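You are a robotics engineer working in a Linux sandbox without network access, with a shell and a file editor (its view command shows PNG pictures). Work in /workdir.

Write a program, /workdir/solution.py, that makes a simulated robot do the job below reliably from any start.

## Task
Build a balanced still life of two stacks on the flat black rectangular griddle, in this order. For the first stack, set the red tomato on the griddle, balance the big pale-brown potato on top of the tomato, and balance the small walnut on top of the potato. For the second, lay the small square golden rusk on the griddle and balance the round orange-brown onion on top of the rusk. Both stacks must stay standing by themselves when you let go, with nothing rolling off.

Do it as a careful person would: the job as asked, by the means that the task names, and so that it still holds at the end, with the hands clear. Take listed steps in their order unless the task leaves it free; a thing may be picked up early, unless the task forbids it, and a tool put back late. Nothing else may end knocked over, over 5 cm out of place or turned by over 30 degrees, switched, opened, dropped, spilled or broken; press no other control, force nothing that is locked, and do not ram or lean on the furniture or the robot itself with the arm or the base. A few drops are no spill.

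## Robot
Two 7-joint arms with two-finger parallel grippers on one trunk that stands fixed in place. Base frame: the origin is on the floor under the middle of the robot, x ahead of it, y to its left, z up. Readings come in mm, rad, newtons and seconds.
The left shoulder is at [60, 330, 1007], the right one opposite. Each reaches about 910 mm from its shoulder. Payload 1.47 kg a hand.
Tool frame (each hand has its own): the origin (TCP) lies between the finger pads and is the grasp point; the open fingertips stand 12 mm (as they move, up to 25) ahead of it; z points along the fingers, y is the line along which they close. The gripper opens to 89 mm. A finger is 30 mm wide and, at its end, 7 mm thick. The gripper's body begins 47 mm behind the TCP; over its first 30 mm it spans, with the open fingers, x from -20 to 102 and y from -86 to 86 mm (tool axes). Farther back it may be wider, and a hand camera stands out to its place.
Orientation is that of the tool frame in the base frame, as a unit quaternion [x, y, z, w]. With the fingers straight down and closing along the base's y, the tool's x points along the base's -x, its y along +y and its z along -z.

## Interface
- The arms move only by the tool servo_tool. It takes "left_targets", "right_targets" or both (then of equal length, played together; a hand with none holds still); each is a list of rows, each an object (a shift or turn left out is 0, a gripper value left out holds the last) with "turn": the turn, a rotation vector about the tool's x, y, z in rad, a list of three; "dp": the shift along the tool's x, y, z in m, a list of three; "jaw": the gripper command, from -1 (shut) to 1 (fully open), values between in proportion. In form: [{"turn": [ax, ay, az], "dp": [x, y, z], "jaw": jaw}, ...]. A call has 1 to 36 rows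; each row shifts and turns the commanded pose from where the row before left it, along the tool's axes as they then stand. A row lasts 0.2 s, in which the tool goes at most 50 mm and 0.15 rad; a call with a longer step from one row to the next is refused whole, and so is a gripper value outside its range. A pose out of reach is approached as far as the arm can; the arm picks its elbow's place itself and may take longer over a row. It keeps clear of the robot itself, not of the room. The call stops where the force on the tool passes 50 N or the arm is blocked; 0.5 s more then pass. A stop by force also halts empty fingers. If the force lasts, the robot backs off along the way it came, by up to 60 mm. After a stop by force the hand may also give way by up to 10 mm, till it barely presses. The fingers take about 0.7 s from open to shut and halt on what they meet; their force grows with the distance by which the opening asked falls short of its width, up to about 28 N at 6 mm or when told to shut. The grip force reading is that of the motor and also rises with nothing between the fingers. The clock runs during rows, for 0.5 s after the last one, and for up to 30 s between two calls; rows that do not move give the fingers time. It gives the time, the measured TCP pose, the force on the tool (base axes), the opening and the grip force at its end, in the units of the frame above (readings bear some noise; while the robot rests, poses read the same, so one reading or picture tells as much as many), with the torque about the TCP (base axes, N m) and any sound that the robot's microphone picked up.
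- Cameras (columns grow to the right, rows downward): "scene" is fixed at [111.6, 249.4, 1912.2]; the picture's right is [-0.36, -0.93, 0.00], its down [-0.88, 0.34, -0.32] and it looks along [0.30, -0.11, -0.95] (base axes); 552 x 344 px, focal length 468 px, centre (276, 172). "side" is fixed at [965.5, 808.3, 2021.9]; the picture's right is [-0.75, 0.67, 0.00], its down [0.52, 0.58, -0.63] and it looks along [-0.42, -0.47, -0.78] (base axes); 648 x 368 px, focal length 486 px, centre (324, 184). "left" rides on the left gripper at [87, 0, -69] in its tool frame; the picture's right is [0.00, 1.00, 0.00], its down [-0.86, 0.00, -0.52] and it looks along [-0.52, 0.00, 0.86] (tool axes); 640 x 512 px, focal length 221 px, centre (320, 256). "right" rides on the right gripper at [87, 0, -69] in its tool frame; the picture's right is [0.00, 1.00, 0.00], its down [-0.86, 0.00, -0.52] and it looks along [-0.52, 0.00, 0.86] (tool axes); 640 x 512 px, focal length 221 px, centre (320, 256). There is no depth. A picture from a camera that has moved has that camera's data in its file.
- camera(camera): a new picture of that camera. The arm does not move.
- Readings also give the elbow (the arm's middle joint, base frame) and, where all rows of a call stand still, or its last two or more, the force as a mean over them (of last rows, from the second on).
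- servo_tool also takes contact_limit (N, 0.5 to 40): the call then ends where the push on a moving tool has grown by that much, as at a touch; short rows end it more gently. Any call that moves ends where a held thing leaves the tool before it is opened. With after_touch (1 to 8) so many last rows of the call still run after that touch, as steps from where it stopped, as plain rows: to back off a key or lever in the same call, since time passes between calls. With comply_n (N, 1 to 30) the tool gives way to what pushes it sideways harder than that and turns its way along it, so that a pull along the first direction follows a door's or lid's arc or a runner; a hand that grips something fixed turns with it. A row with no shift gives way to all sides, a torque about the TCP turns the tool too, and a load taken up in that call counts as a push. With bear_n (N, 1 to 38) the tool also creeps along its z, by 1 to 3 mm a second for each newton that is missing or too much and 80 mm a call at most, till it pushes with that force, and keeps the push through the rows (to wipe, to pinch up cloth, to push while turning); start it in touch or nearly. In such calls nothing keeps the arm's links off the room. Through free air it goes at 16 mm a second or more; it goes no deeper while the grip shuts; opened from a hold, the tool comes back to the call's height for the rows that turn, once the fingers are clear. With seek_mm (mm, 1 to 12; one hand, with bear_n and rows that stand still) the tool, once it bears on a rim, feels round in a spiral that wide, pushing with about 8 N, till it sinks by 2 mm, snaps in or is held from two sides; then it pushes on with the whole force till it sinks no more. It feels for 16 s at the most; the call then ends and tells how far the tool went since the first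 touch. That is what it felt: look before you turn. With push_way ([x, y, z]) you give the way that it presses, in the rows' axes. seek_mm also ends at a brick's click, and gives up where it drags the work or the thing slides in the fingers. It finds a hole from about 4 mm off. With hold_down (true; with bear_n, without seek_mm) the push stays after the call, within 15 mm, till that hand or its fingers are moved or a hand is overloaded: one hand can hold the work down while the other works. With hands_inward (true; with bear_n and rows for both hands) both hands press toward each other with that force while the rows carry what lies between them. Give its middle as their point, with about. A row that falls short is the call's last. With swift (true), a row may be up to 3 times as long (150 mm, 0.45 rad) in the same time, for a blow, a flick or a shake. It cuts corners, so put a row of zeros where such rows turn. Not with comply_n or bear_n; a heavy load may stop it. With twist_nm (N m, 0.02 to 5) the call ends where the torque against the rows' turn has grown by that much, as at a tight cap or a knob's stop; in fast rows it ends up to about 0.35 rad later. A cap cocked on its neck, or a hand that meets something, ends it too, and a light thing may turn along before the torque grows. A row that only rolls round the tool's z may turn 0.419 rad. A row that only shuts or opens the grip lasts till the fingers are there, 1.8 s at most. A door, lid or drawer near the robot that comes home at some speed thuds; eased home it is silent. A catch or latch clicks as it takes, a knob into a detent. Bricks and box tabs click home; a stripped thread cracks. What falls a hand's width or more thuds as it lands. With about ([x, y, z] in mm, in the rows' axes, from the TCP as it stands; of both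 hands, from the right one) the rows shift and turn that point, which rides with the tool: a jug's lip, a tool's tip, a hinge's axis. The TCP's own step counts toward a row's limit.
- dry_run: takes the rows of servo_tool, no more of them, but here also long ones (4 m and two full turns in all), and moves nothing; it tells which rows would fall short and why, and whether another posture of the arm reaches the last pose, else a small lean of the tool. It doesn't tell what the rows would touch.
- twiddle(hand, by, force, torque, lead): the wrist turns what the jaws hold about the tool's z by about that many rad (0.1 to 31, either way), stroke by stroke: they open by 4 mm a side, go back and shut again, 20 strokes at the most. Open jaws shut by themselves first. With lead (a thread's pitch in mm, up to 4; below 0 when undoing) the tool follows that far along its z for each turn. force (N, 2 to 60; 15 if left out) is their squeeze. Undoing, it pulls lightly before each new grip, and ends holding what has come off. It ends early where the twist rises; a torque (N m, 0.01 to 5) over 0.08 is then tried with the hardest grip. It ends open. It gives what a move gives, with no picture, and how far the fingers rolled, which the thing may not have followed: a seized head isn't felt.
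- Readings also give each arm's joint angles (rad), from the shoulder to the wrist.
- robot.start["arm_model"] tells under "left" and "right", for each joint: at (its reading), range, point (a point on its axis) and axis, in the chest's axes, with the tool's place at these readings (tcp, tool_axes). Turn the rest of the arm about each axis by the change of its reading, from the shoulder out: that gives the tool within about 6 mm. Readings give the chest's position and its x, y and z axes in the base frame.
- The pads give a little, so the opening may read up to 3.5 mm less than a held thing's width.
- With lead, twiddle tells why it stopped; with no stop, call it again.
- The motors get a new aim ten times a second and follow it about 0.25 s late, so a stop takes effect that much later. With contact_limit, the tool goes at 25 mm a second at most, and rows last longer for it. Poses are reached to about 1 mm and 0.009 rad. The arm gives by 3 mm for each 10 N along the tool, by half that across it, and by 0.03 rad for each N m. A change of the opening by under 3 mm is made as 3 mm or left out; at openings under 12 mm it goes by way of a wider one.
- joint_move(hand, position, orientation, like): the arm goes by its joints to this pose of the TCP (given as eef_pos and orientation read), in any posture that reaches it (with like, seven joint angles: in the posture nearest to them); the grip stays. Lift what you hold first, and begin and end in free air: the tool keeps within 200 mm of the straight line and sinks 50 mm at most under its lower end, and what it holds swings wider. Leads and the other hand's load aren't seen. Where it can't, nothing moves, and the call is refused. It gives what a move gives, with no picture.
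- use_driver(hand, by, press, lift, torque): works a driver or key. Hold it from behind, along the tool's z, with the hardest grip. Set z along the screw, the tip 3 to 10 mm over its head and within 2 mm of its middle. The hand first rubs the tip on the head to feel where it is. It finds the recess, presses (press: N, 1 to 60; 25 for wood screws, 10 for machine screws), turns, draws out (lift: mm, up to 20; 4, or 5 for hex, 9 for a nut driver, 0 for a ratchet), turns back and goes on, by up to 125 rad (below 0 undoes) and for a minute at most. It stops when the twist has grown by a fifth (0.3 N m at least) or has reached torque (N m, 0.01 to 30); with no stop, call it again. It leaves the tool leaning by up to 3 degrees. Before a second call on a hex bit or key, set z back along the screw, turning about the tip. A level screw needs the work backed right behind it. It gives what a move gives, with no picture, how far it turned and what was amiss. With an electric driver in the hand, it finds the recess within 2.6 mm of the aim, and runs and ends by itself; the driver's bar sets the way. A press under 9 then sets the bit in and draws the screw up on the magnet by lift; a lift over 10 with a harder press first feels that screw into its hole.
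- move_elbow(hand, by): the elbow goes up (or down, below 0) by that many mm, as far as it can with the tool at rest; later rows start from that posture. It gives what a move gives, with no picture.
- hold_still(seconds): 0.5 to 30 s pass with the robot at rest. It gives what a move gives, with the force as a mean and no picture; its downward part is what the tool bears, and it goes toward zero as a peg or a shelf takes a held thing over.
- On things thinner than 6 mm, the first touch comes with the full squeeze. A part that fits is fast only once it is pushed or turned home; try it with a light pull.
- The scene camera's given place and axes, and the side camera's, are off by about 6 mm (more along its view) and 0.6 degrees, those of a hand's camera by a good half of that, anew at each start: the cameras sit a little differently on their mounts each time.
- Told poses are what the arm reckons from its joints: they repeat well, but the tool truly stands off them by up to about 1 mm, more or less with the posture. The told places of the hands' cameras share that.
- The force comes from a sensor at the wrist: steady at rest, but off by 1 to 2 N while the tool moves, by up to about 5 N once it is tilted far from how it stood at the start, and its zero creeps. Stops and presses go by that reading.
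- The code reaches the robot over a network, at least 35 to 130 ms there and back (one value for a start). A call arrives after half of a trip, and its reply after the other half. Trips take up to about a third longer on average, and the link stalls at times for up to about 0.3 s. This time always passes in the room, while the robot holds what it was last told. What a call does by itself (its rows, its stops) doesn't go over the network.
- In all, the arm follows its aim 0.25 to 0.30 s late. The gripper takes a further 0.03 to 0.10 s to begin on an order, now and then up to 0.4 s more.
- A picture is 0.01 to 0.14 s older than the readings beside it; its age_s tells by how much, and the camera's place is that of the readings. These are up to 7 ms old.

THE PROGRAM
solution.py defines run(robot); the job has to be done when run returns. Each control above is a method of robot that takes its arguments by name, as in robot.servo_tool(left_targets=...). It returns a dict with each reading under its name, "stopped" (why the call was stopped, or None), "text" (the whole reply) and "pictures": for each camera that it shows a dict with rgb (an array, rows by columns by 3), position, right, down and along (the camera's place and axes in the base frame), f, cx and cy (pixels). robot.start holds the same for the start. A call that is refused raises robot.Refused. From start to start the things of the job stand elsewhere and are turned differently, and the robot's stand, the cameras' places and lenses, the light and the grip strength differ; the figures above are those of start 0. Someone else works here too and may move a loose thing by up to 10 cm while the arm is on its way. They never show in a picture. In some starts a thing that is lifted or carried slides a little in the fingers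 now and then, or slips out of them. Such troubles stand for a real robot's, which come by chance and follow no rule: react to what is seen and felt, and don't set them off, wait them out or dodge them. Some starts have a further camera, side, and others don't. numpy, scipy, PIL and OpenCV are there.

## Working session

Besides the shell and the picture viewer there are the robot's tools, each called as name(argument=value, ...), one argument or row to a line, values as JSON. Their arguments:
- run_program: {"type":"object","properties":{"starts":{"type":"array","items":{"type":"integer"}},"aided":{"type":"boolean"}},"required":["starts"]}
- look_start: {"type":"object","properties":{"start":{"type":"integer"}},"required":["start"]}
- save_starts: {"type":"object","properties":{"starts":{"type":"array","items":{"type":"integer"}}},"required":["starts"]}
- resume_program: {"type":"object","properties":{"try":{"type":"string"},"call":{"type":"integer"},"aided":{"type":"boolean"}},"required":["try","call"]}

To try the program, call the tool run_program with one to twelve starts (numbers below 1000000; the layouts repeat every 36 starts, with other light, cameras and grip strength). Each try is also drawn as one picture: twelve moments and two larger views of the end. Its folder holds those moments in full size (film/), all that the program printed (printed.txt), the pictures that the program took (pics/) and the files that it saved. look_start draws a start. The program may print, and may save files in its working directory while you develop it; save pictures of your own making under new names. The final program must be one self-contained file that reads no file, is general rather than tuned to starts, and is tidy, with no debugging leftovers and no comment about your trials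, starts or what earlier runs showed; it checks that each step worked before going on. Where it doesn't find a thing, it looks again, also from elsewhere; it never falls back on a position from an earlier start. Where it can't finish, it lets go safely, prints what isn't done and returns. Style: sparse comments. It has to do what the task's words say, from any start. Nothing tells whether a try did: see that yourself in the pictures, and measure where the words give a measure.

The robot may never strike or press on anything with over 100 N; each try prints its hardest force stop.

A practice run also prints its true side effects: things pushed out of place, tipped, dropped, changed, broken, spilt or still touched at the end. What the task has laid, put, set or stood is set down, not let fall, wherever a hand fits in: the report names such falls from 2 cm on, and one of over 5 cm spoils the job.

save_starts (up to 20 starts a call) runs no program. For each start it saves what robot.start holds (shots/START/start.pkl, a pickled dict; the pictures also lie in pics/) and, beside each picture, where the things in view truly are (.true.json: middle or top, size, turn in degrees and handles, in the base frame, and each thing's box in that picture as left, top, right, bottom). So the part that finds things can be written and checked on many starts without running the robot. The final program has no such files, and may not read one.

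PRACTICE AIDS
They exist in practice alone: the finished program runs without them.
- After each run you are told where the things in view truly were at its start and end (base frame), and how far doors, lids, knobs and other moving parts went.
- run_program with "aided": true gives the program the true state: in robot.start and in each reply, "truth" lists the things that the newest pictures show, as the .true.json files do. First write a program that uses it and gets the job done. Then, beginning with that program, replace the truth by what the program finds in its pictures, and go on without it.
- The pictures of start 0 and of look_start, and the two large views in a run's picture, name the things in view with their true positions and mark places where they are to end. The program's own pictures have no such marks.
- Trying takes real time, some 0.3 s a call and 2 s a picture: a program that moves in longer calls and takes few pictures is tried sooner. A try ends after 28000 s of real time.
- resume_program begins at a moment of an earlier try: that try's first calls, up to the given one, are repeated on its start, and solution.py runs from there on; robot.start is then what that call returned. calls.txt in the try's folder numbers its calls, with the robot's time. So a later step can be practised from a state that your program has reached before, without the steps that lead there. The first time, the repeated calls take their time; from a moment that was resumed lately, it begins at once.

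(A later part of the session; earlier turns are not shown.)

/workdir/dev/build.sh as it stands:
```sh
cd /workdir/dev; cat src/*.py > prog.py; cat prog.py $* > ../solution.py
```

run_program(
  starts=[35,14,21,26],
  aided=true,
)

```text
start 35: the program ran to its end; ended at 1178 s after 681 calls; force stops 0; side effects: none; picture: runs/050_start35/film.png
truly, at the start (base frame, mm): tomato middle [312.0, -73.0, 911.0], turned -117.0 degrees; iron griddle middle [520.0, -258.0, 901.0], turned -45.0 degrees; potato middle [265.0, -130.0, 914.0], turned -45.0 degrees; walnut middle [392.0, 11.0, 905.0], turned -45.0 degrees; hard rusk middle [748.0, -283.0, 902.0], turned 87.0 degrees; onion middle [825.0, -335.0, 920.0], turned 39.0 degrees; roaster lid middle [590.0, 53.0, 1005.0], turned 155.0 degrees; oval roaster middle [590.0, 53.0, 923.0], turned 155.0 degrees; cooker igniter button middle [452.0, -444.0, 745.0], slid to -0.0 (shut 0.0, open 5.0); front left ring knob middle [403.0, -487.0, 745.0], turned to -0.0 degrees (shut 0.0, open 180.0)
truly, at the end (base frame, mm): tomato middle [442.0, -181.0, 915.0], turned -92.0 degrees; iron griddle middle [520.0, -258.0, 901.0], turned -45.0 degrees; potato middle [442.0, -176.0, 960.0], turned -61.0 degrees; walnut middle [441.0, -181.0, 997.0], turned 15.0 degrees; hard rusk middle [556.0, -309.0, 906.0], turned 113.0 degrees; onion middle [556.0, -309.0, 948.0], turned 10.0 degrees; roaster lid middle [590.0, 53.0, 1005.0], turned 155.0 degrees
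truly, parts that move: cooker igniter button slides from 0 (shut) to 5 (open) mm: -0 at the start, -0 to -0 on the way, -0 at the end; front left ring knob turns from 0 (shut) to 180 (open) degrees: -0 at the start, -0 to -0 on the way, -0 at the end; back left ring knob turns from 0 (shut) to 180 (open) degrees: -0 at the start, -0 to -0 on the way, -0 at the end; back right ring knob turns from 0 (shut) to 180 (open) degrees: -0 at the start, -0 to -0 on the way, -0 at the end; front right ring knob turns from 0 (shut) to 180 (open) degrees: -0 at the start, -0 to -0 on the way, -0 at the end; oven knob turns from 0 (shut) to 210 (open) degrees: -0 at the start, -0 to -0 on the way, -0 at the end
Setback: the tomato slipped out of the fingers
Setback: the potato slipped out of the fingers
Setback: the walnut slipped out of the fingers
Setback: the rusk slid in the fingers
Setback: the rusk slipped out of the fingers
Setback: the onion slipped out of the fingers
Both stacks stand.

start 14: the program ran to its end; ended at 940 s after 550 calls; force stops 0; side effects: none; picture: runs/050_start14/film.png
truly, at the start (base frame, mm): tomato middle [332.0, 217.0, 911.0], turned 137.0 degrees; iron griddle middle [600.0, 230.0, 901.0], turned 0.0 degrees; potato middle [329.0, 141.0, 914.0], turned 0.0 degrees; walnut middle [319.0, 330.0, 905.0], turned 0.0 degrees; hard rusk middle [745.0, 399.0, 902.0], turned 57.0 degrees; onion middle [877.0, 362.0, 920.0], turned 62.0 degrees; roaster lid middle [430.0, 500.0, 1005.0], turned -160.0 degrees; oval roaster middle [430.0, 500.0, 923.0], turned -160.0 degrees; stock pot middle [755.0, 590.0, 975.0], turned 10.0 degrees
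truly, at the end (base frame, mm): tomato middle [489.0, 227.0, 915.0], turned 80.0 degrees; iron griddle middle [600.0, 230.0, 901.0], turned 0.0 degrees; potato middle [491.0, 224.0, 961.0], turned 90.0 degrees; walnut middle [497.0, 226.0, 997.0], turned 3.0 degrees; hard rusk middle [669.0, 227.0, 906.0], turned 46.0 degrees; onion middle [669.0, 227.0, 948.0], turned 46.0 degrees; roaster lid middle [430.0, 500.0, 1005.0], turned -160.0 degrees; oval roaster middle [430.0, 500.0, 923.0], turned -160.0 degrees
truly, parts that move: cooker igniter button slides from 0 (shut) to 5 (open) mm: -0 at the start, -0 to -0 on the way, -0 at the end; front left ring knob turns from 0 (shut) to 180 (open) degrees: -0 at the start, -0 to -0 on the way, -0 at the end; back left ring knob turns from 0 (shut) to 180 (open) degrees: -0 at the start, -0 to -0 on the way, -0 at the end; back right ring knob turns from 0 (shut) to 180 (open) degrees: -0 at the start, -0 to -0 on the way, -0 at the end
Setback: the tomato slipped out of the fingers
Setback: the tomato slid in the fingers
Setback: the potato slipped out of the fingers
Setback: the rusk slipped out of the fingers
Setback: the onion slipped out of the fingers
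Both stacks stand.

start 21: the program ran to its end; ended at 1187 s after 688 calls; force stops 0; side effects: none; picture: runs/050_start21/film.png
truly, at the start (base frame, mm): tomato middle [445.0, 90.0, 911.0], turned 106.0 degrees; iron griddle middle [550.0, 236.0, 901.0], turned 0.0 degrees; potato middle [275.0, 117.0, 914.0], turned -98.0 degrees; walnut middle [269.0, 336.0, 905.0], turned 0.0 degrees; hard rusk middle [678.0, 415.0, 902.0], turned -128.0 degrees; onion middle [782.0, 385.0, 920.0], turned 78.0 degrees; roaster lid middle [380.0, 506.0, 1005.0], turned -160.0 degrees; oval roaster middle [380.0, 506.0, 923.0], turned -160.0 degrees; stock pot middle [705.0, 596.0, 975.0], turned 10.0 degrees
truly, at the end (base frame, mm): tomato middle [466.0, 229.0, 915.0], turned -121.0 degrees; iron griddle middle [550.0, 236.0, 901.0], turned 0.0 degrees; potato middle [468.0, 233.0, 960.0], turned -104.0 degrees; walnut middle [463.0, 233.0, 997.0], turned -48.0 degrees; hard rusk middle [639.0, 237.0, 906.0], turned -75.0 degrees; onion middle [639.0, 236.0, 948.0], turned 75.0 degrees; roaster lid middle [380.0, 506.0, 1005.0], turned -160.0 degrees
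truly, parts that move: cooker igniter button slides from 0 (shut) to 5 (open) mm: -0 at the start, -0 to -0 on the way, -0 at the end; front left ring knob turns from 0 (shut) to 180 (open) degrees: -0 at the start, -0 to -0 on the way, -0 at the end; back left ring knob turns from 0 (shut) to 180 (open) degrees: -0 at the start, -0 to -0 on the way, -0 at the end; back right ring knob turns from 0 (shut) to 180 (open) degrees: -0 at the start, -0 to -0 on the way, -0 at the end; front right ring knob turns from 0 (shut) to 180 (open) degrees: -0 at the start, -0 to -0 on the way, -0 at the end
Setback: the potato slipped out of the fingers
Setback: the walnut slipped out of the fingers
Setback: the rusk slipped out of the fingers
Setback: the rusk is no longer where it was
Setback: the onion slipped out of the fingers
Both stacks stand.

start 26: the program ran to its end; ended at 1023 s after 591 calls; force stops 0; side effects: walnut on the floor; walnut was dropped, not set down; picture: runs/050_start26/film.png
truly, at the start (base frame, mm): tomato middle [351.0, 299.0, 911.0], turned 24.0 degrees; iron griddle middle [649.0, 243.0, 901.0], turned -180.0 degrees; potato middle [358.0, 194.0, 914.0], turned 63.0 degrees; walnut middle [319.0, 383.0, 905.0], turned 0.0 degrees; hard rusk middle [719.0, 407.0, 902.0], turned -132.0 degrees; onion middle [816.0, 414.0, 920.0], turned 82.0 degrees; roaster lid middle [430.0, 553.0, 1005.0], turned -160.0 degrees; oval roaster middle [430.0, 553.0, 923.0], turned -160.0 degrees
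truly, at the end (base frame, mm): tomato middle [539.0, 242.0, 915.0], turned -129.0 degrees; iron griddle middle [649.0, 243.0, 901.0], turned -180.0 degrees; potato middle [541.0, 245.0, 960.0], turned -104.0 degrees; walnut middle [137.0, -922.0, 14.0], turned -152.0 degrees; hard rusk middle [707.0, 243.0, 906.0], turned 148.0 degrees; onion middle [707.0, 242.0, 948.0], turned 30.0 degrees; roaster lid middle [430.0, 553.0, 1005.0], turned -160.0 degrees; oval roaster middle [430.0, 553.0, 923.0], turned -160.0 degrees
truly, parts that move: cooker igniter button slides from 0 (shut) to 5 (open) mm: -0 at the start, -0 to -0 on the way, -0 at the end; front left ring knob turns from 0 (shut) to 180 (open) degrees: -0 at the start, -0 to -0 on the way, -0 at the end; back left ring knob turns from 0 (shut) to 180 (open) degrees: -0 at the start, -0 to -0 on the way, -0 at the end; back right ring knob turns from 0 (shut) to 180 (open) degrees: -0 at the start, -0 to -0 on the way, -0 at the end
Setback: the tomato slipped out of the fingers
Setback: the tomato slipped out of the fingers
Setback: the walnut slipped out of the fingers
Setback: the walnut is not to be seen
Setback: the walnut is not to be seen
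Setback: the rusk slipped out of the fingers
Setback: the onion slipped out of the fingers
Not in place: walnut
```

```bash
cd /workdir/runs; grep "grasp\|HOLD\|INJECT\|SLID\|set_gap" 050_start26/log.txt | sed 's/^ *[0-9]* *//; s/np.float64//; s/ flat.*//; s/ at .*grip/ grip/' | cut -c1-100 | head -16; cd /workdir/dev; sh build.sh; cmp prog.py ../solution.py && python -c "import ast;ast.parse(open('/workdir/solution.py').read());print('final ok')"; awk 'length>120' ../solution.py; grep -n "open(\|pickle\|imwrite\|truth\|_log" ../solution.py; grep -n "^ *# [A-Z]" ../solution.py | cut -c1-135; cp ../solution.py final_051.py
```

```text
95 grasp tomato spin -36 tilt 0 roll 0 spare 16 hold (0.0, 0.0) turn 0 of 0
109 set_gap 41.8 -> 43.6 F 3.3
111 set_gap 46.9 -> 46.8 F 0.0
113 set_gap 40.6 -> 43.2 F 4.4
114 set_gap 39.2 -> 42.0 F 8.4
121 INJECT drop tomato [485.1 245.8 965.2]
122 set_gap 35.9 -> 36.4 F 0.2
122 HOLD F0.0 gap 39.2 asked 39.2 -> False
148 grasp tomato ROUGH spin 24 tilt -17 roll -21 spare 11 hold (0.0, 0.0) turn 61 of 71
168 set_gap 46.7 -> 48.4 F 4.2
170 set_gap 51.7 -> 52.0 F 0.1
171 set_gap 45.5 -> 48.0 F 4.7
174 set_gap 42.2 -> 42.8 F 0.0
174 HOLD F0.0 gap 45.6 asked 45.5 -> False
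176 set_gap 38.9 -> 38.8 F 0.0
176 HOLD F0.0 gap 42.8 asked 42.2 -> False
final ok
137:# Corners of each convex shape in 0.1 mm, as the thing rests on a level top; of the rusk, one eighth.
327:        # With the hand nearly in line with the forearm, the wrist is apt to flip over.
851:    # Plain surfaces give no depth, so gaps between tall points count as nearly as tall.
994:        # Slanting fingers take a low thing nearer their lower edge, so that the tips get past its middle.
1443:        # Alarms at this same place have proved false, since the thing was found there again.
1556:        # The fingers make no step under 3 mm, so each firmer try begins a little wider.
1712:        # Obstacles are mapped on the large side, so as a last resort the hand feels its way in.
```

run_program(
  starts=[1617,1655,1690,1721,1739,1778,1803,1856],
)

```text
start 1617: the program ran to its end; ended at 499 s after 302 calls; force stops 0; side effects: none; picture: runs/051_start1617/film.png
truly, at the start (base frame, mm): tomato middle [268.0, 255.0, 911.0], turned 0.0 degrees; iron griddle middle [550.0, 236.0, 901.0], turned 0.0 degrees; potato middle [291.0, 165.0, 914.0], turned -102.0 degrees; walnut middle [269.0, 336.0, 905.0], turned 0.0 degrees; hard rusk middle [661.0, 378.0, 902.0], turned -108.0 degrees; onion middle [835.0, 379.0, 920.0], turned -18.0 degrees; roaster lid middle [380.0, 506.0, 1005.0], turned -160.0 degrees; oven knob middle [629.0, -310.0, 745.0], turned to -0.0 degrees (shut 0.0, open 210.0); front right ring knob middle [629.0, -235.0, 745.0], turned to -0.0 degrees (shut 0.0, open 180.0); back right ring knob middle [629.0, -160.0, 745.0], turned to -0.0 degrees (shut 0.0, open 180.0); back left ring knob middle [629.0, -85.0, 745.0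], turned to -0.0 degrees (shut 0.0, open 180.0)
truly, at the end (base frame, mm): tomato middle [440.0, 236.0, 915.0], turned 61.0 degrees; iron griddle middle [550.0, 236.0, 901.0], turned 0.0 degrees; potato middle [437.0, 233.0, 960.0], turned 75.0 degrees; walnut middle [442.0, 235.0, 997.0], turned -60.0 degrees; hard rusk middle [608.0, 235.0, 906.0], turned -29.0 degrees; onion middle [607.0, 235.0, 948.0], turned -14.0 degrees; roaster lid middle [380.0, 506.0, 1005.0], turned -160.0 degrees; oval roaster middle [380.0, 506.0, 923.0], turned -160.0 degrees
truly, parts that move: oven knob turns from 0 (shut) to 210 (open) degrees: -0 at the start, -0 to -0 on the way, -0 at the end; front right ring knob turns from 0 (shut) to 180 (open) degrees: -0 at the start, -0 to -0 on the way, -0 at the end; back right ring knob turns from 0 (shut) to 180 (open) degrees: -0 at the start, -0 to -0 on the way, -0 at the end; back left ring knob turns from 0 (shut) to 180 (open) degrees: -0 at the start, -0 to -0 on the way, -0 at the end; cooker igniter button slides from 0 (shut) to 5 (open) mm: -0 at the start, -0 to -0 on the way, -0 at the end; front left ring knob turns from 0 (shut) to 180 (open) degrees: -0 at the start, -0 to -0 on the way, -0 at the end
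Both stacks stand.

start 1655: the program ran to its end; ended at 586 s after 356 calls; force stops 0; side effects: none; picture: runs/051_start1655/film.png
truly, at the start (base frame, mm): tomato middle [312.0, -73.0, 911.0], turned -117.0 degrees; iron griddle middle [520.0, -258.0, 901.0], turned -45.0 degrees; potato middle [265.0, -130.0, 914.0], turned -45.0 degrees; walnut middle [392.0, 11.0, 905.0], turned -45.0 degrees; hard rusk middle [748.0, -283.0, 902.0], turned 87.0 degrees; onion middle [825.0, -335.0, 920.0], turned 39.0 degrees; roaster lid middle [590.0, 53.0, 1005.0], turned 155.0 degrees; oval roaster middle [590.0, 53.0, 923.0], turned 155.0 degrees
truly, at the end (base frame, mm): tomato middle [440.0, -180.0, 915.0], turned -89.0 degrees; iron griddle middle [520.0, -258.0, 901.0], turned -45.0 degrees; potato middle [441.0, -176.0, 960.0], turned -60.0 degrees; walnut middle [439.0, -181.0, 997.0], turned -53.0 degrees; hard rusk middle [566.0, -306.0, 906.0], turned 165.0 degrees; onion middle [567.0, -306.0, 948.0], turned 45.0 degrees; roaster lid middle [590.0, 53.0, 1005.0], turned 155.0 degrees
truly, parts that move: front left ring knob turns from 0 (shut) to 180 (open) degrees: -0 at the start, -0 to -0 on the way, -0 at the end; cooker igniter button slides from 0 (shut) to 5 (open) mm: -0 at the start, -0 to -0 on the way, -0 at the end; back left ring knob turns from 0 (shut) to 180 (open) degrees: -0 at the start, -0 to -0 on the way, -0 at the end; back right ring knob turns from 0 (shut) to 180 (open) degrees: -0 at the start, -0 to -0 on the way, -0 at the end; front right ring knob turns from 0 (shut) to 180 (open) degrees: -0 at the start, -0 to -0 on the way, -0 at the end
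Setback: the rusk slid in the fingers
Both stacks stand.

start 1690: the program ran to its end; ended at 542 s after 348 calls; force stops 0; side effects: none; picture: runs/051_start1690/film.png
truly, at the start (base frame, mm): tomato middle [301.0, 284.0, 911.0], turned -82.0 degrees; iron griddle middle [600.0, 237.0, 901.0], turned 0.0 degrees; potato middle [328.0, 114.0, 914.0], turned -69.0 degrees; walnut middle [319.0, 337.0, 905.0], turned 0.0 degrees; hard rusk middle [681.0, 395.0, 902.0], turned -99.0 degrees; onion middle [801.0, 386.0, 920.0], turned 179.0 degrees; roaster lid middle [430.0, 507.0, 1005.0], turned -160.0 degrees; oval roaster middle [430.0, 507.0, 923.0], turned -160.0 degrees
truly, at the end (base frame, mm): tomato middle [495.0, 239.0, 915.0], turned 44.0 degrees; iron griddle middle [600.0, 237.0, 901.0], turned 0.0 degrees; potato middle [492.0, 237.0, 960.0], turned 60.0 degrees; walnut middle [496.0, 238.0, 997.0], turned 2.0 degrees; hard rusk middle [669.0, 236.0, 906.0], turned -30.0 degrees; onion middle [670.0, 235.0, 948.0], turned 135.0 degrees; roaster lid middle [430.0, 507.0, 1005.0], turned -160.0 degrees; oval roaster middle [430.0, 507.0, 923.0], turned -160.0 degrees
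truly, parts that move: cooker igniter button slides from 0 (shut) to 5 (open) mm: -0 at the start, -0 to -0 on the way, -0 at the end; front left ring knob turns from 0 (shut) to 180 (open) degrees: -0 at the start, -0 to -0 on the way, -0 at the end; back left ring knob turns from 0 (shut) to 180 (open) degrees: -0 at the start, -0 to -0 on the way, -0 at the end
Setback: the walnut is no longer where it was
Both stacks stand.

start 1721: the program ran to its end; ended at 443 s after 284 calls; force stops 0; side effects: none; picture: runs/051_start1721/film.png
truly, at the start (base frame, mm): tomato middle [405.0, 27.0, 911.0], turned -45.0 degrees; iron griddle middle [592.0, -186.0, 901.0], turned -45.0 degrees; potato middle [346.0, -55.0, 914.0], turned 53.0 degrees; walnut middle [464.0, 83.0, 905.0], turned -45.0 degrees; hard rusk middle [796.0, -185.0, 902.0], turned -174.0 degrees; onion middle [895.0, -277.0, 920.0], turned -66.0 degrees; roaster lid middle [663.0, 125.0, 1005.0], turned 155.0 degrees; oval roaster middle [663.0, 125.0, 923.0], turned 155.0 degrees
truly, at the end (base frame, mm): tomato middle [510.0, -113.0, 915.0], turned -75.0 degrees; iron griddle middle [592.0, -186.0, 901.0], turned -45.0 degrees; potato middle [509.0, -108.0, 960.0], turned -61.0 degrees; walnut middle [505.0, -113.0, 997.0], turned -40.0 degrees; hard rusk middle [620.0, -239.0, 906.0], turned -179.0 degrees; onion middle [619.0, -239.0, 948.0], turned 32.0 degrees; roaster lid middle [663.0, 125.0, 1005.0], turned 155.0 degrees
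truly, parts that move: cooker igniter button slides from 0 (shut) to 5 (open) mm: -0 at the start, -0 to -0 on the way, -0 at the end; front left ring knob turns from 0 (shut) to 180 (open) degrees: -0 at the start, -0 to -0 on the way, -0 at the end; back left ring knob turns from 0 (shut) to 180 (open) degrees: -0 at the start, -0 to -0 on the way, -0 at the end; back right ring knob turns from 0 (shut) to 180 (open) degrees: -0 at the start, -0 to -0 on the way, -0 at the end
Both stacks stand.

start 1739: the program ran to its end; ended at 578 s after 346 calls; force stops 0; side effects: none; picture: runs/051_start1739/film.png
truly, at the start (base frame, mm): tomato middle [263.0, 276.0, 911.0], turned -175.0 degrees; iron griddle middle [550.0, 279.0, 901.0], turned 0.0 degrees; potato middle [276.0, 179.0, 914.0], turned -29.0 degrees; walnut middle [269.0, 379.0, 905.0], turned 0.0 degrees; hard rusk middle [650.0, 439.0, 902.0], turned 0.0 degrees; onion middle [836.0, 411.0, 920.0], turned 95.0 degrees; roaster lid middle [380.0, 549.0, 1005.0], turned -160.0 degrees; oval roaster middle [380.0, 549.0, 923.0], turned -160.0 degrees; oven knob middle [629.0, -310.0, 745.0], turned to -0.0 degrees (shut 0.0, open 210.0); front right ring knob middle [629.0, -235.0, 745.0], turned to -0.0 degrees (shut 0.0, open 180.0); back right ring knob middle [629.0, -160.0, 745.0], turned to -0.0 degrees (shut 0.0, open 180.0); back left ring knob middle [629.0, -85.0, 745.0], turned to -0.0 degrees (shut 0.0, open 180.0); stock pot middle [705.0, 639.0, 975.0], turned 10.0 degrees
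truly, at the end (base frame, mm): tomato middle [440.0, 278.0, 915.0], turned 79.0 degrees; iron griddle middle [550.0, 279.0, 901.0], turned 0.0 degrees; potato middle [439.0, 274.0, 960.0], turned 90.0 degrees; walnut middle [443.0, 277.0, 997.0], turned 1.0 degrees; hard rusk middle [620.0, 278.0, 906.0], turned 0.0 degrees; onion middle [621.0, 278.0, 948.0], turned 90.0 degrees; roaster lid middle [380.0, 549.0, 1005.0], turned -160.0 degrees; oval roaster middle [380.0, 549.0, 923.0], turned -160.0 degrees
truly, parts that move: oven knob turns from 0 (shut) to 210 (open) degrees: -0 at the start, -0 to -0 on the way, -0 at the end; front right ring knob turns from 0 (shut) to 180 (open) degrees: -0 at the start, -0 to -0 on the way, -0 at the end; back right ring knob turns from 0 (shut) to 180 (open) degrees: -0 at the start, -0 to -0 on the way, -0 at the end; back left ring knob turns from 0 (shut) to 180 (open) degrees: -0 at the start, -0 to -0 on the way, -0 at the end; cooker igniter button slides from 0 (shut) to 5 (open) mm: -0 at the start, -0 to -0 on the way, -0 at the end; front left ring knob turns from 0 (shut) to 180 (open) degrees: -0 at the start, -0 to -0 on the way, -0 at the end
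Setback: the walnut is no longer where it was
Both stacks stand.

start 1778: the program ran to its end; ended at 529 s after 335 calls; force stops 0; side effects: none; picture: runs/051_start1778/film.png
truly, at the start (base frame, mm): tomato middle [332.0, 217.0, 911.0], turned 137.0 degrees; iron griddle middle [600.0, 230.0, 901.0], turned 0.0 degrees; potato middle [329.0, 141.0, 914.0], turned 0.0 degrees; walnut middle [319.0, 330.0, 905.0], turned 0.0 degrees; hard rusk middle [745.0, 399.0, 902.0], turned 57.0 degrees; onion middle [877.0, 362.0, 920.0], turned 62.0 degrees; roaster lid middle [430.0, 500.0, 1005.0], turned -160.0 degrees; oval roaster middle [430.0, 500.0, 923.0], turned -160.0 degrees
truly, at the end (base frame, mm): tomato middle [490.0, 229.0, 915.0], turned 63.0 degrees; iron griddle middle [600.0, 230.0, 901.0], turned 0.0 degrees; potato middle [488.0, 225.0, 960.0], turned 75.0 degrees; walnut middle [490.0, 228.0, 997.0], turned 75.0 degrees; hard rusk middle [659.0, 228.0, 906.0], turned 60.0 degrees; onion middle [657.0, 229.0, 948.0], turned 0.0 degrees; roaster lid middle [430.0, 500.0, 1005.0], turned -160.0 degrees; oval roaster middle [430.0, 500.0, 923.0], turned -160.0 degrees
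truly, parts that move: cooker igniter button slides from 0 (shut) to 5 (open) mm: -0 at the start, -0 to -0 on the way, -0 at the end; front left ring knob turns from 0 (shut) to 180 (open) degrees: -0 at the start, -0 to -0 on the way, -0 at the end; back left ring knob turns from 0 (shut) to 180 (open) degrees: -0 at the start, -0 to -0 on the way, -0 at the end; back right ring knob turns from 0 (shut) to 180 (open) degrees: -0 at the start, -0 to -0 on the way, -0 at the end
Setback: the rusk is no longer where it was
Both stacks stand.

start 1803: the program ran to its end; ended at 505 s after 303 calls; force stops 0; side effects: none; picture: runs/051_start1803/film.png
truly, at the start (base frame, mm): tomato middle [258.0, 182.0, 911.0], turned -39.0 degrees; iron griddle middle [550.0, 179.0, 901.0], turned 0.0 degrees; potato middle [279.0, 90.0, 914.0], turned 0.0 degrees; walnut middle [269.0, 279.0, 905.0], turned 0.0 degrees; hard rusk middle [636.0, 340.0, 902.0], turned -136.0 degrees; onion middle [831.0, 331.0, 920.0], turned 110.0 degrees; roaster lid middle [383.0, 458.0, 1005.0], turned -161.0 degrees; oval roaster middle [382.0, 456.0, 923.0], turned -161.0 degrees; oven knob middle [629.0, -360.0, 745.0], turned to -0.0 degrees (shut 0.0, open 210.0); front right ring knob middle [629.0, -285.0, 745.0], turned to -0.0 degrees (shut 0.0, open 180.0); back right ring knob middle [629.0, -210.0, 745.0], turned to -0.0 degrees (shut 0.0, open 180.0); back left ring knob middle [629.0, -135.0, 745.0], turned to -0.0 degrees (shut 0.0, open 180.0); front left ring knob middle [629.0, -60.0, 745.0], turned to -0.0 degrees (shut 0.0, open 180.0)
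truly, at the end (base frame, mm): tomato middle [441.0, 178.0, 915.0], turned 48.0 degrees; iron griddle middle [550.0, 179.0, 901.0], turned 0.0 degrees; potato middle [439.0, 176.0, 960.0], turned 60.0 degrees; walnut middle [443.0, 176.0, 997.0], turned 28.0 degrees; hard rusk middle [609.0, 178.0, 906.0], turned -30.0 degrees; onion middle [609.0, 178.0, 948.0], turned 29.0 degrees; roaster lid middle [383.0, 458.0, 1005.0], turned -161.0 degrees; oval roaster middle [382.0, 456.0, 923.0], turned -161.0 degrees
truly, parts that move: oven knob turns from 0 (shut) to 210 (open) degrees: -0 at the start, -0 to -0 on the way, -0 at the end; front right ring knob turns from 0 (shut) to 180 (open) degrees: -0 at the start, -0 to -0 on the way, -0 at the end; back right ring knob turns from 0 (shut) to 180 (open) degrees: -0 at the start, -0 to -0 on the way, -0 at the end; back left ring knob turns from 0 (shut) to 180 (open) degrees: -0 at the start, -0 to -0 on the way, -0 at the end; front left ring knob turns from 0 (shut) to 180 (open) degrees: -0 at the start, -0 to -0 on the way, -0 at the end; cooker igniter button slides from 0 (shut) to 5 (open) mm: -0 at the start, -0 to -0 on the way, -0 at the end
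Both stacks stand.

start 1856: the program ran to its end; ended at 455 s after 287 calls; force stops 0; side effects: none; picture: runs/051_start1856/film.png
truly, at the start (base frame, mm): tomato middle [350.0, -38.0, 911.0], turned 7.0 degrees; iron griddle middle [554.0, -224.0, 901.0], turned -45.0 degrees; potato middle [299.0, -96.0, 914.0], turned -45.0 degrees; walnut middle [426.0, 45.0, 905.0], turned -45.0 degrees; hard rusk middle [764.0, -232.0, 902.0], turned 127.0 degrees; onion middle [852.0, -314.0, 920.0], turned 171.0 degrees; roaster lid middle [624.0, 87.0, 1005.0], turned 155.0 degrees; oval roaster middle [624.0, 87.0, 923.0], turned 155.0 degrees
truly, at the end (base frame, mm): tomato middle [477.0, -147.0, 915.0], turned -73.0 degrees; iron griddle middle [554.0, -224.0, 901.0], turned -45.0 degrees; potato middle [477.0, -143.0, 960.0], turned -45.0 degrees; walnut middle [476.0, -148.0, 997.0], turned -41.0 degrees; hard rusk middle [602.0, -272.0, 906.0], turned 120.0 degrees; onion middle [606.0, -273.0, 948.0], turned -180.0 degrees; roaster lid middle [624.0, 87.0, 1005.0], turned 155.0 degrees
truly, parts that move: cooker igniter button slides from 0 (shut) to 5 (open) mm: -0 at the start, -0 to -0 on the way, -0 at the end; front left ring knob turns from 0 (shut) to 180 (open) degrees: -0 at the start, -0 to -0 on the way, -0 at the end; back left ring knob turns from 0 (shut) to 180 (open) degrees: -0 at the start, -0 to -0 on the way, -0 at the end; back right ring knob turns from 0 (shut) to 180 (open) degrees: -0 at the start, -0 to -0 on the way, -0 at the end
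Both stacks stand.
```

run_program(
  starts=[1909,1950,1988,2025,2065,2110],
)

```text
start 1909: the program ran to its end; ended at 477 s after 290 calls; force stops 0; side effects: none; picture: runs/052_start1909/film.png
truly, at the start (base frame, mm): tomato middle [302.0, 215.0, 911.0], turned -11.0 degrees; iron griddle middle [600.0, 196.0, 901.0], turned 0.0 degrees; potato middle [309.0, 104.0, 914.0], turned -94.0 degrees; walnut middle [319.0, 296.0, 905.0], turned 0.0 degrees; hard rusk middle [799.0, 342.0, 902.0], turned -147.0 degrees; onion middle [906.0, 354.0, 920.0], turned 87.0 degrees; roaster lid middle [430.0, 466.0, 1005.0], turned -160.0 degrees; oval roaster middle [430.0, 466.0, 923.0], turned -160.0 degrees
truly, at the end (base frame, mm): tomato middle [491.0, 196.0, 915.0], turned 54.0 degrees; iron griddle middle [600.0, 196.0, 901.0], turned 0.0 degrees; potato middle [491.0, 193.0, 961.0], turned 75.0 degrees; walnut middle [495.0, 194.0, 997.0], turned 62.0 degrees; hard rusk middle [669.0, 194.0, 906.0], turned -165.0 degrees; onion middle [670.0, 193.0, 948.0], turned 136.0 degrees; roaster lid middle [430.0, 466.0, 1005.0], turned -160.0 degrees; oval roaster middle [430.0, 466.0, 923.0], turned -160.0 degrees
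truly, parts that move: cooker igniter button slides from 0 (shut) to 5 (open) mm: -0 at the start, -0 to -0 on the way, -0 at the end; front left ring knob turns from 0 (shut) to 180 (open) degrees: -0 at the start, -0 to -0 on the way, -0 at the end; back left ring knob turns from 0 (shut) to 180 (open) degrees: -0 at the start, -0 to -0 on the way, -0 at the end; back right ring knob turns from 0 (shut) to 180 (open) degrees: -0 at the start, -0 to -0 on the way, -0 at the end
Both stacks stand.

start 1950: the program ran to its end; ended at 510 s after 318 calls; force stops 0; side effects: none; picture: runs/052_start1950/film.png
truly, at the start (base frame, mm): tomato middle [258.0, 297.0, 911.0], turned -46.0 degrees; iron griddle middle [550.0, 260.0, 901.0], turned 0.0 degrees; potato middle [262.0, 160.0, 914.0], turned -58.0 degrees; walnut middle [269.0, 360.0, 905.0], turned 0.0 degrees; hard rusk middle [694.0, 422.0, 902.0], turned -152.0 degrees; onion middle [814.0, 439.0, 920.0], turned -97.0 degrees; roaster lid middle [380.0, 530.0, 1005.0], turned -160.0 degrees; oval roaster middle [380.0, 530.0, 923.0], turned -160.0 degrees
truly, at the end (base frame, mm): tomato middle [438.0, 262.0, 915.0], turned 67.0 degrees; iron griddle middle [550.0, 260.0, 901.0], turned 0.0 degrees; potato middle [436.0, 258.0, 960.0], turned 90.0 degrees; walnut middle [437.0, 261.0, 997.0], turned -43.0 degrees; hard rusk middle [608.0, 260.0, 906.0], turned -180.0 degrees; onion middle [607.0, 260.0, 948.0], turned -88.0 degrees; roaster lid middle [380.0, 530.0, 1005.0], turned -160.0 degrees; oval roaster middle [380.0, 530.0, 923.0], turned -160.0 degrees
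truly, parts that move: cooker igniter button slides from 0 (shut) to 5 (open) mm: -0 at the start, -0 to -0 on the way, -0 at the end; front left ring knob turns from 0 (shut) to 180 (open) degrees: -0 at the start, -0 to -0 on the way, -0 at the end; back left ring knob turns from 0 (shut) to 180 (open) degrees: -0 at the start, -0 to -0 on the way, -0 at the end; back right ring knob turns from 0 (shut) to 180 (open) degrees: -0 at the start, -0 to -0 on the way, -0 at the end
Both stacks stand.

start 1988: the program ran to its end; ended at 540 s after 335 calls; force stops 0; side effects: none; picture: runs/052_start1988/film.png
truly, at the start (base frame, mm): tomato middle [292.0, 261.0, 911.0], turned 17.0 degrees; iron griddle middle [550.0, 238.0, 901.0], turned 0.0 degrees; potato middle [266.0, 110.0, 914.0], turned -55.0 degrees; walnut middle [269.0, 338.0, 905.0], turned 0.0 degrees; hard rusk middle [798.0, 308.0, 902.0], turned 166.0 degrees; onion middle [792.0, 375.0, 920.0], turned 1.0 degrees; roaster lid middle [380.0, 508.0, 1005.0], turned -160.0 degrees; oval roaster middle [380.0, 508.0, 923.0], turned -160.0 degrees; oven knob middle [629.0, -360.0, 745.0], turned to -0.0 degrees (shut 0.0, open 210.0); front right ring knob middle [629.0, -285.0, 745.0], turned to -0.0 degrees (shut 0.0, open 180.0); back right ring knob middle [629.0, -210.0, 745.0], turned to -0.0 degrees (shut 0.0, open 180.0); back left ring knob middle [629.0, -135.0, 745.0], turned to -0.0 degrees (shut 0.0, open 180.0); stock pot middle [705.0, 598.0, 975.0], turned 10.0 degrees
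truly, at the end (base frame, mm): tomato middle [440.0, 239.0, 915.0], turned 57.0 degrees; iron griddle middle [550.0, 238.0, 901.0], turned 0.0 degrees; potato middle [438.0, 237.0, 961.0], turned 75.0 degrees; walnut middle [443.0, 240.0, 997.0], turned -59.0 degrees; hard rusk middle [618.0, 237.0, 906.0], turned 165.0 degrees; onion middle [618.0, 236.0, 948.0], turned 0.0 degrees; roaster lid middle [380.0, 508.0, 1005.0], turned -160.0 degrees; oval roaster middle [380.0, 508.0, 923.0], turned -160.0 degrees
truly, parts that move: oven knob turns from 0 (shut) to 210 (open) degrees: -0 at the start, -0 to -0 on the way, -0 at the end; front right ring knob turns from 0 (shut) to 180 (open) degrees: -0 at the start, -0 to -0 on the way, -0 at the end; back right ring knob turns from 0 (shut) to 180 (open) degrees: -0 at the start, -0 to -0 on the way, -0 at the end; back left ring knob turns from 0 (shut) to 180 (open) degrees: -0 at the start, -0 to -0 on the way, -0 at the end; cooker igniter button slides from 0 (shut) to 5 (open) mm: -0 at the start, -0 to -0 on the way, -0 at the end; front left ring knob turns from 0 (shut) to 180 (open) degrees: -0 at the start, -0 to -0 on the way, -0 at the end
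Setback: the rusk is no longer where it was
Both stacks stand.

start 2025: the program ran to its end; ended at 506 s after 303 calls; force stops 0; side effects: none; picture: runs/052_start2025/film.png
truly, at the start (base frame, mm): tomato middle [249.0, 203.0, 911.0], turned 162.0 degrees; iron griddle middle [550.0, 189.0, 901.0], turned 0.0 degrees; potato middle [279.0, 100.0, 914.0], turned 0.0 degrees; walnut middle [269.0, 289.0, 905.0], turned 0.0 degrees; hard rusk middle [797.0, 218.0, 902.0], turned -172.0 degrees; onion middle [811.0, 357.0, 920.0], turned -141.0 degrees; roaster lid middle [382.0, 468.0, 1005.0], turned -160.0 degrees; oval roaster middle [381.0, 462.0, 923.0], turned -161.0 degrees; oven knob middle [629.0, -360.0, 745.0], turned to -0.0 degrees (shut 0.0, open 210.0); front right ring knob middle [629.0, -285.0, 745.0], turned to -0.0 degrees (shut 0.0, open 180.0); back right ring knob middle [629.0, -210.0, 745.0], turned to -0.0 degrees (shut 0.0, open 180.0); back left ring knob middle [629.0, -135.0, 745.0], turned to -0.0 degrees (shut 0.0, open 180.0)
truly, at the end (base frame, mm): tomato middle [441.0, 187.0, 915.0], turned -116.0 degrees; iron griddle middle [550.0, 189.0, 901.0], turned 0.0 degrees; potato middle [444.0, 189.0, 960.0], turned -90.0 degrees; walnut middle [441.0, 184.0, 997.0], turned 70.0 degrees; hard rusk middle [620.0, 190.0, 906.0], turned -180.0 degrees; onion middle [622.0, 191.0, 948.0], turned -132.0 degrees; roaster lid middle [382.0, 468.0, 1005.0], turned -160.0 degrees; oval roaster middle [381.0, 462.0, 923.0], turned -161.0 degrees
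truly, parts that move: oven knob turns from 0 (shut) to 210 (open) degrees: -0 at the start, -0 to -0 on the way, -0 at the end; front right ring knob turns from 0 (shut) to 180 (open) degrees: -0 at the start, -0 to -0 on the way, -0 at the end; back right ring knob turns from 0 (shut) to 180 (open) degrees: -0 at the start, -0 to -0 on the way, -0 at the end; back left ring knob turns from 0 (shut) to 180 (open) degrees: -0 at the start, -0 to -0 on the way, -0 at the end; cooker igniter button slides from 0 (shut) to 5 (open) mm: -0 at the start, -0 to -0 on the way, -0 at the end; front left ring knob turns from 0 (shut) to 180 (open) degrees: -0 at the start, -0 to -0 on the way, -0 at the end
Both stacks stand.

start 2065: the program ran to its end; ended at 494 s after 309 calls; force stops 0; side effects: none; picture: runs/052_start2065/film.png
truly, at the start (base frame, mm): tomato middle [257.0, 255.0, 911.0], turned 180.0 degrees; iron griddle middle [550.0, 237.0, 901.0], turned 0.0 degrees; potato middle [278.0, 122.0, 914.0], turned 65.0 degrees; walnut middle [269.0, 337.0, 905.0], turned 0.0 degrees; hard rusk middle [681.0, 396.0, 902.0], turned -4.0 degrees; onion middle [817.0, 404.0, 920.0], turned 5.0 degrees; roaster lid middle [380.0, 507.0, 1005.0], turned -160.0 degrees; oval roaster middle [380.0, 507.0, 923.0], turned -160.0 degrees; stock pot middle [705.0, 597.0, 975.0], turned 10.0 degrees
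truly, at the end (base frame, mm): tomato middle [440.0, 238.0, 915.0], turned 64.0 degrees; iron griddle middle [550.0, 237.0, 901.0], turned 0.0 degrees; potato middle [438.0, 234.0, 960.0], turned 91.0 degrees; walnut middle [443.0, 240.0, 997.0], turned -54.0 degrees; hard rusk middle [609.0, 236.0, 906.0], turned 60.0 degrees; onion middle [609.0, 234.0, 948.0], turned 31.0 degrees; roaster lid middle [380.0, 507.0, 1005.0], turned -160.0 degrees; oval roaster middle [380.0, 507.0, 923.0], turned -160.0 degrees
truly, parts that move: cooker igniter button slides from 0 (shut) to 5 (open) mm: -0 at the start, -0 to -0 on the way, -0 at the end; front left ring knob turns from 0 (shut) to 180 (open) degrees: -0 at the start, -0 to -0 on the way, -0 at the end; back left ring knob turns from 0 (shut) to 180 (open) degrees: -0 at the start, -0 to -0 on the way, -0 at the end
Both stacks stand.

start 2110: the program ran to its end; ended at 500 s after 299 calls; force stops 0; side effects: none; picture: runs/052_start2110/film.png
truly, at the start (base frame, mm): tomato middle [267.0, 277.0, 911.0], turned 19.0 degrees; iron griddle middle [551.0, 223.0, 901.0], turned -4.0 degrees; potato middle [259.0, 206.0, 914.0], turned 180.0 degrees; walnut middle [269.0, 385.0, 905.0], turned 0.0 degrees; hard rusk middle [655.0, 426.0, 902.0], turned 7.0 degrees; onion middle [851.0, 432.0, 920.0], turned 78.0 degrees; roaster lid middle [380.0, 555.0, 1005.0], turned -160.0 degrees; oval roaster middle [380.0, 555.0, 923.0], turned -160.0 degrees; stock pot middle [705.0, 645.0, 975.0], turned 10.0 degrees
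truly, at the end (base frame, mm): tomato middle [441.0, 230.0, 915.0], turned 61.0 degrees; iron griddle middle [551.0, 223.0, 901.0], turned -4.0 degrees; potato middle [440.0, 227.0, 960.0], turned 91.0 degrees; walnut middle [444.0, 229.0, 997.0], turned -88.0 degrees; hard rusk middle [610.0, 217.0, 906.0], turned 1.0 degrees; onion middle [609.0, 216.0, 948.0], turned 88.0 degrees; roaster lid middle [380.0, 555.0, 1005.0], turned -160.0 degrees; oval roaster middle [380.0, 555.0, 923.0], turned -160.0 degrees
truly, parts that move: cooker igniter button slides from 0 (shut) to 5 (open) mm: -0 at the start, -0 to -0 on the way, -0 at the end; front left ring knob turns from 0 (shut) to 180 (open) degrees: -0 at the start, -0 to -0 on the way, -0 at the end; back left ring knob turns from 0 (shut) to 180 (open) degrees: -0 at the start, -0 to -0 on the way, -0 at the end; back right ring knob turns from 0 (shut) to 180 (open) degrees: -0 at the start, -0 to -0 on the way, -0 at the end
Both stacks stand.
```

```bash
cd /workdir && cmp solution.py dev/final_051.py && python3 -c "import ast;ast.parse(open('solution.py').read());print('parses')" && wc -l solution.py && grep -nE "open\(|truth|pickle|imwrite|np\.load|np\.save" solution.py
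```

```text
parses
1785 solution.py
```

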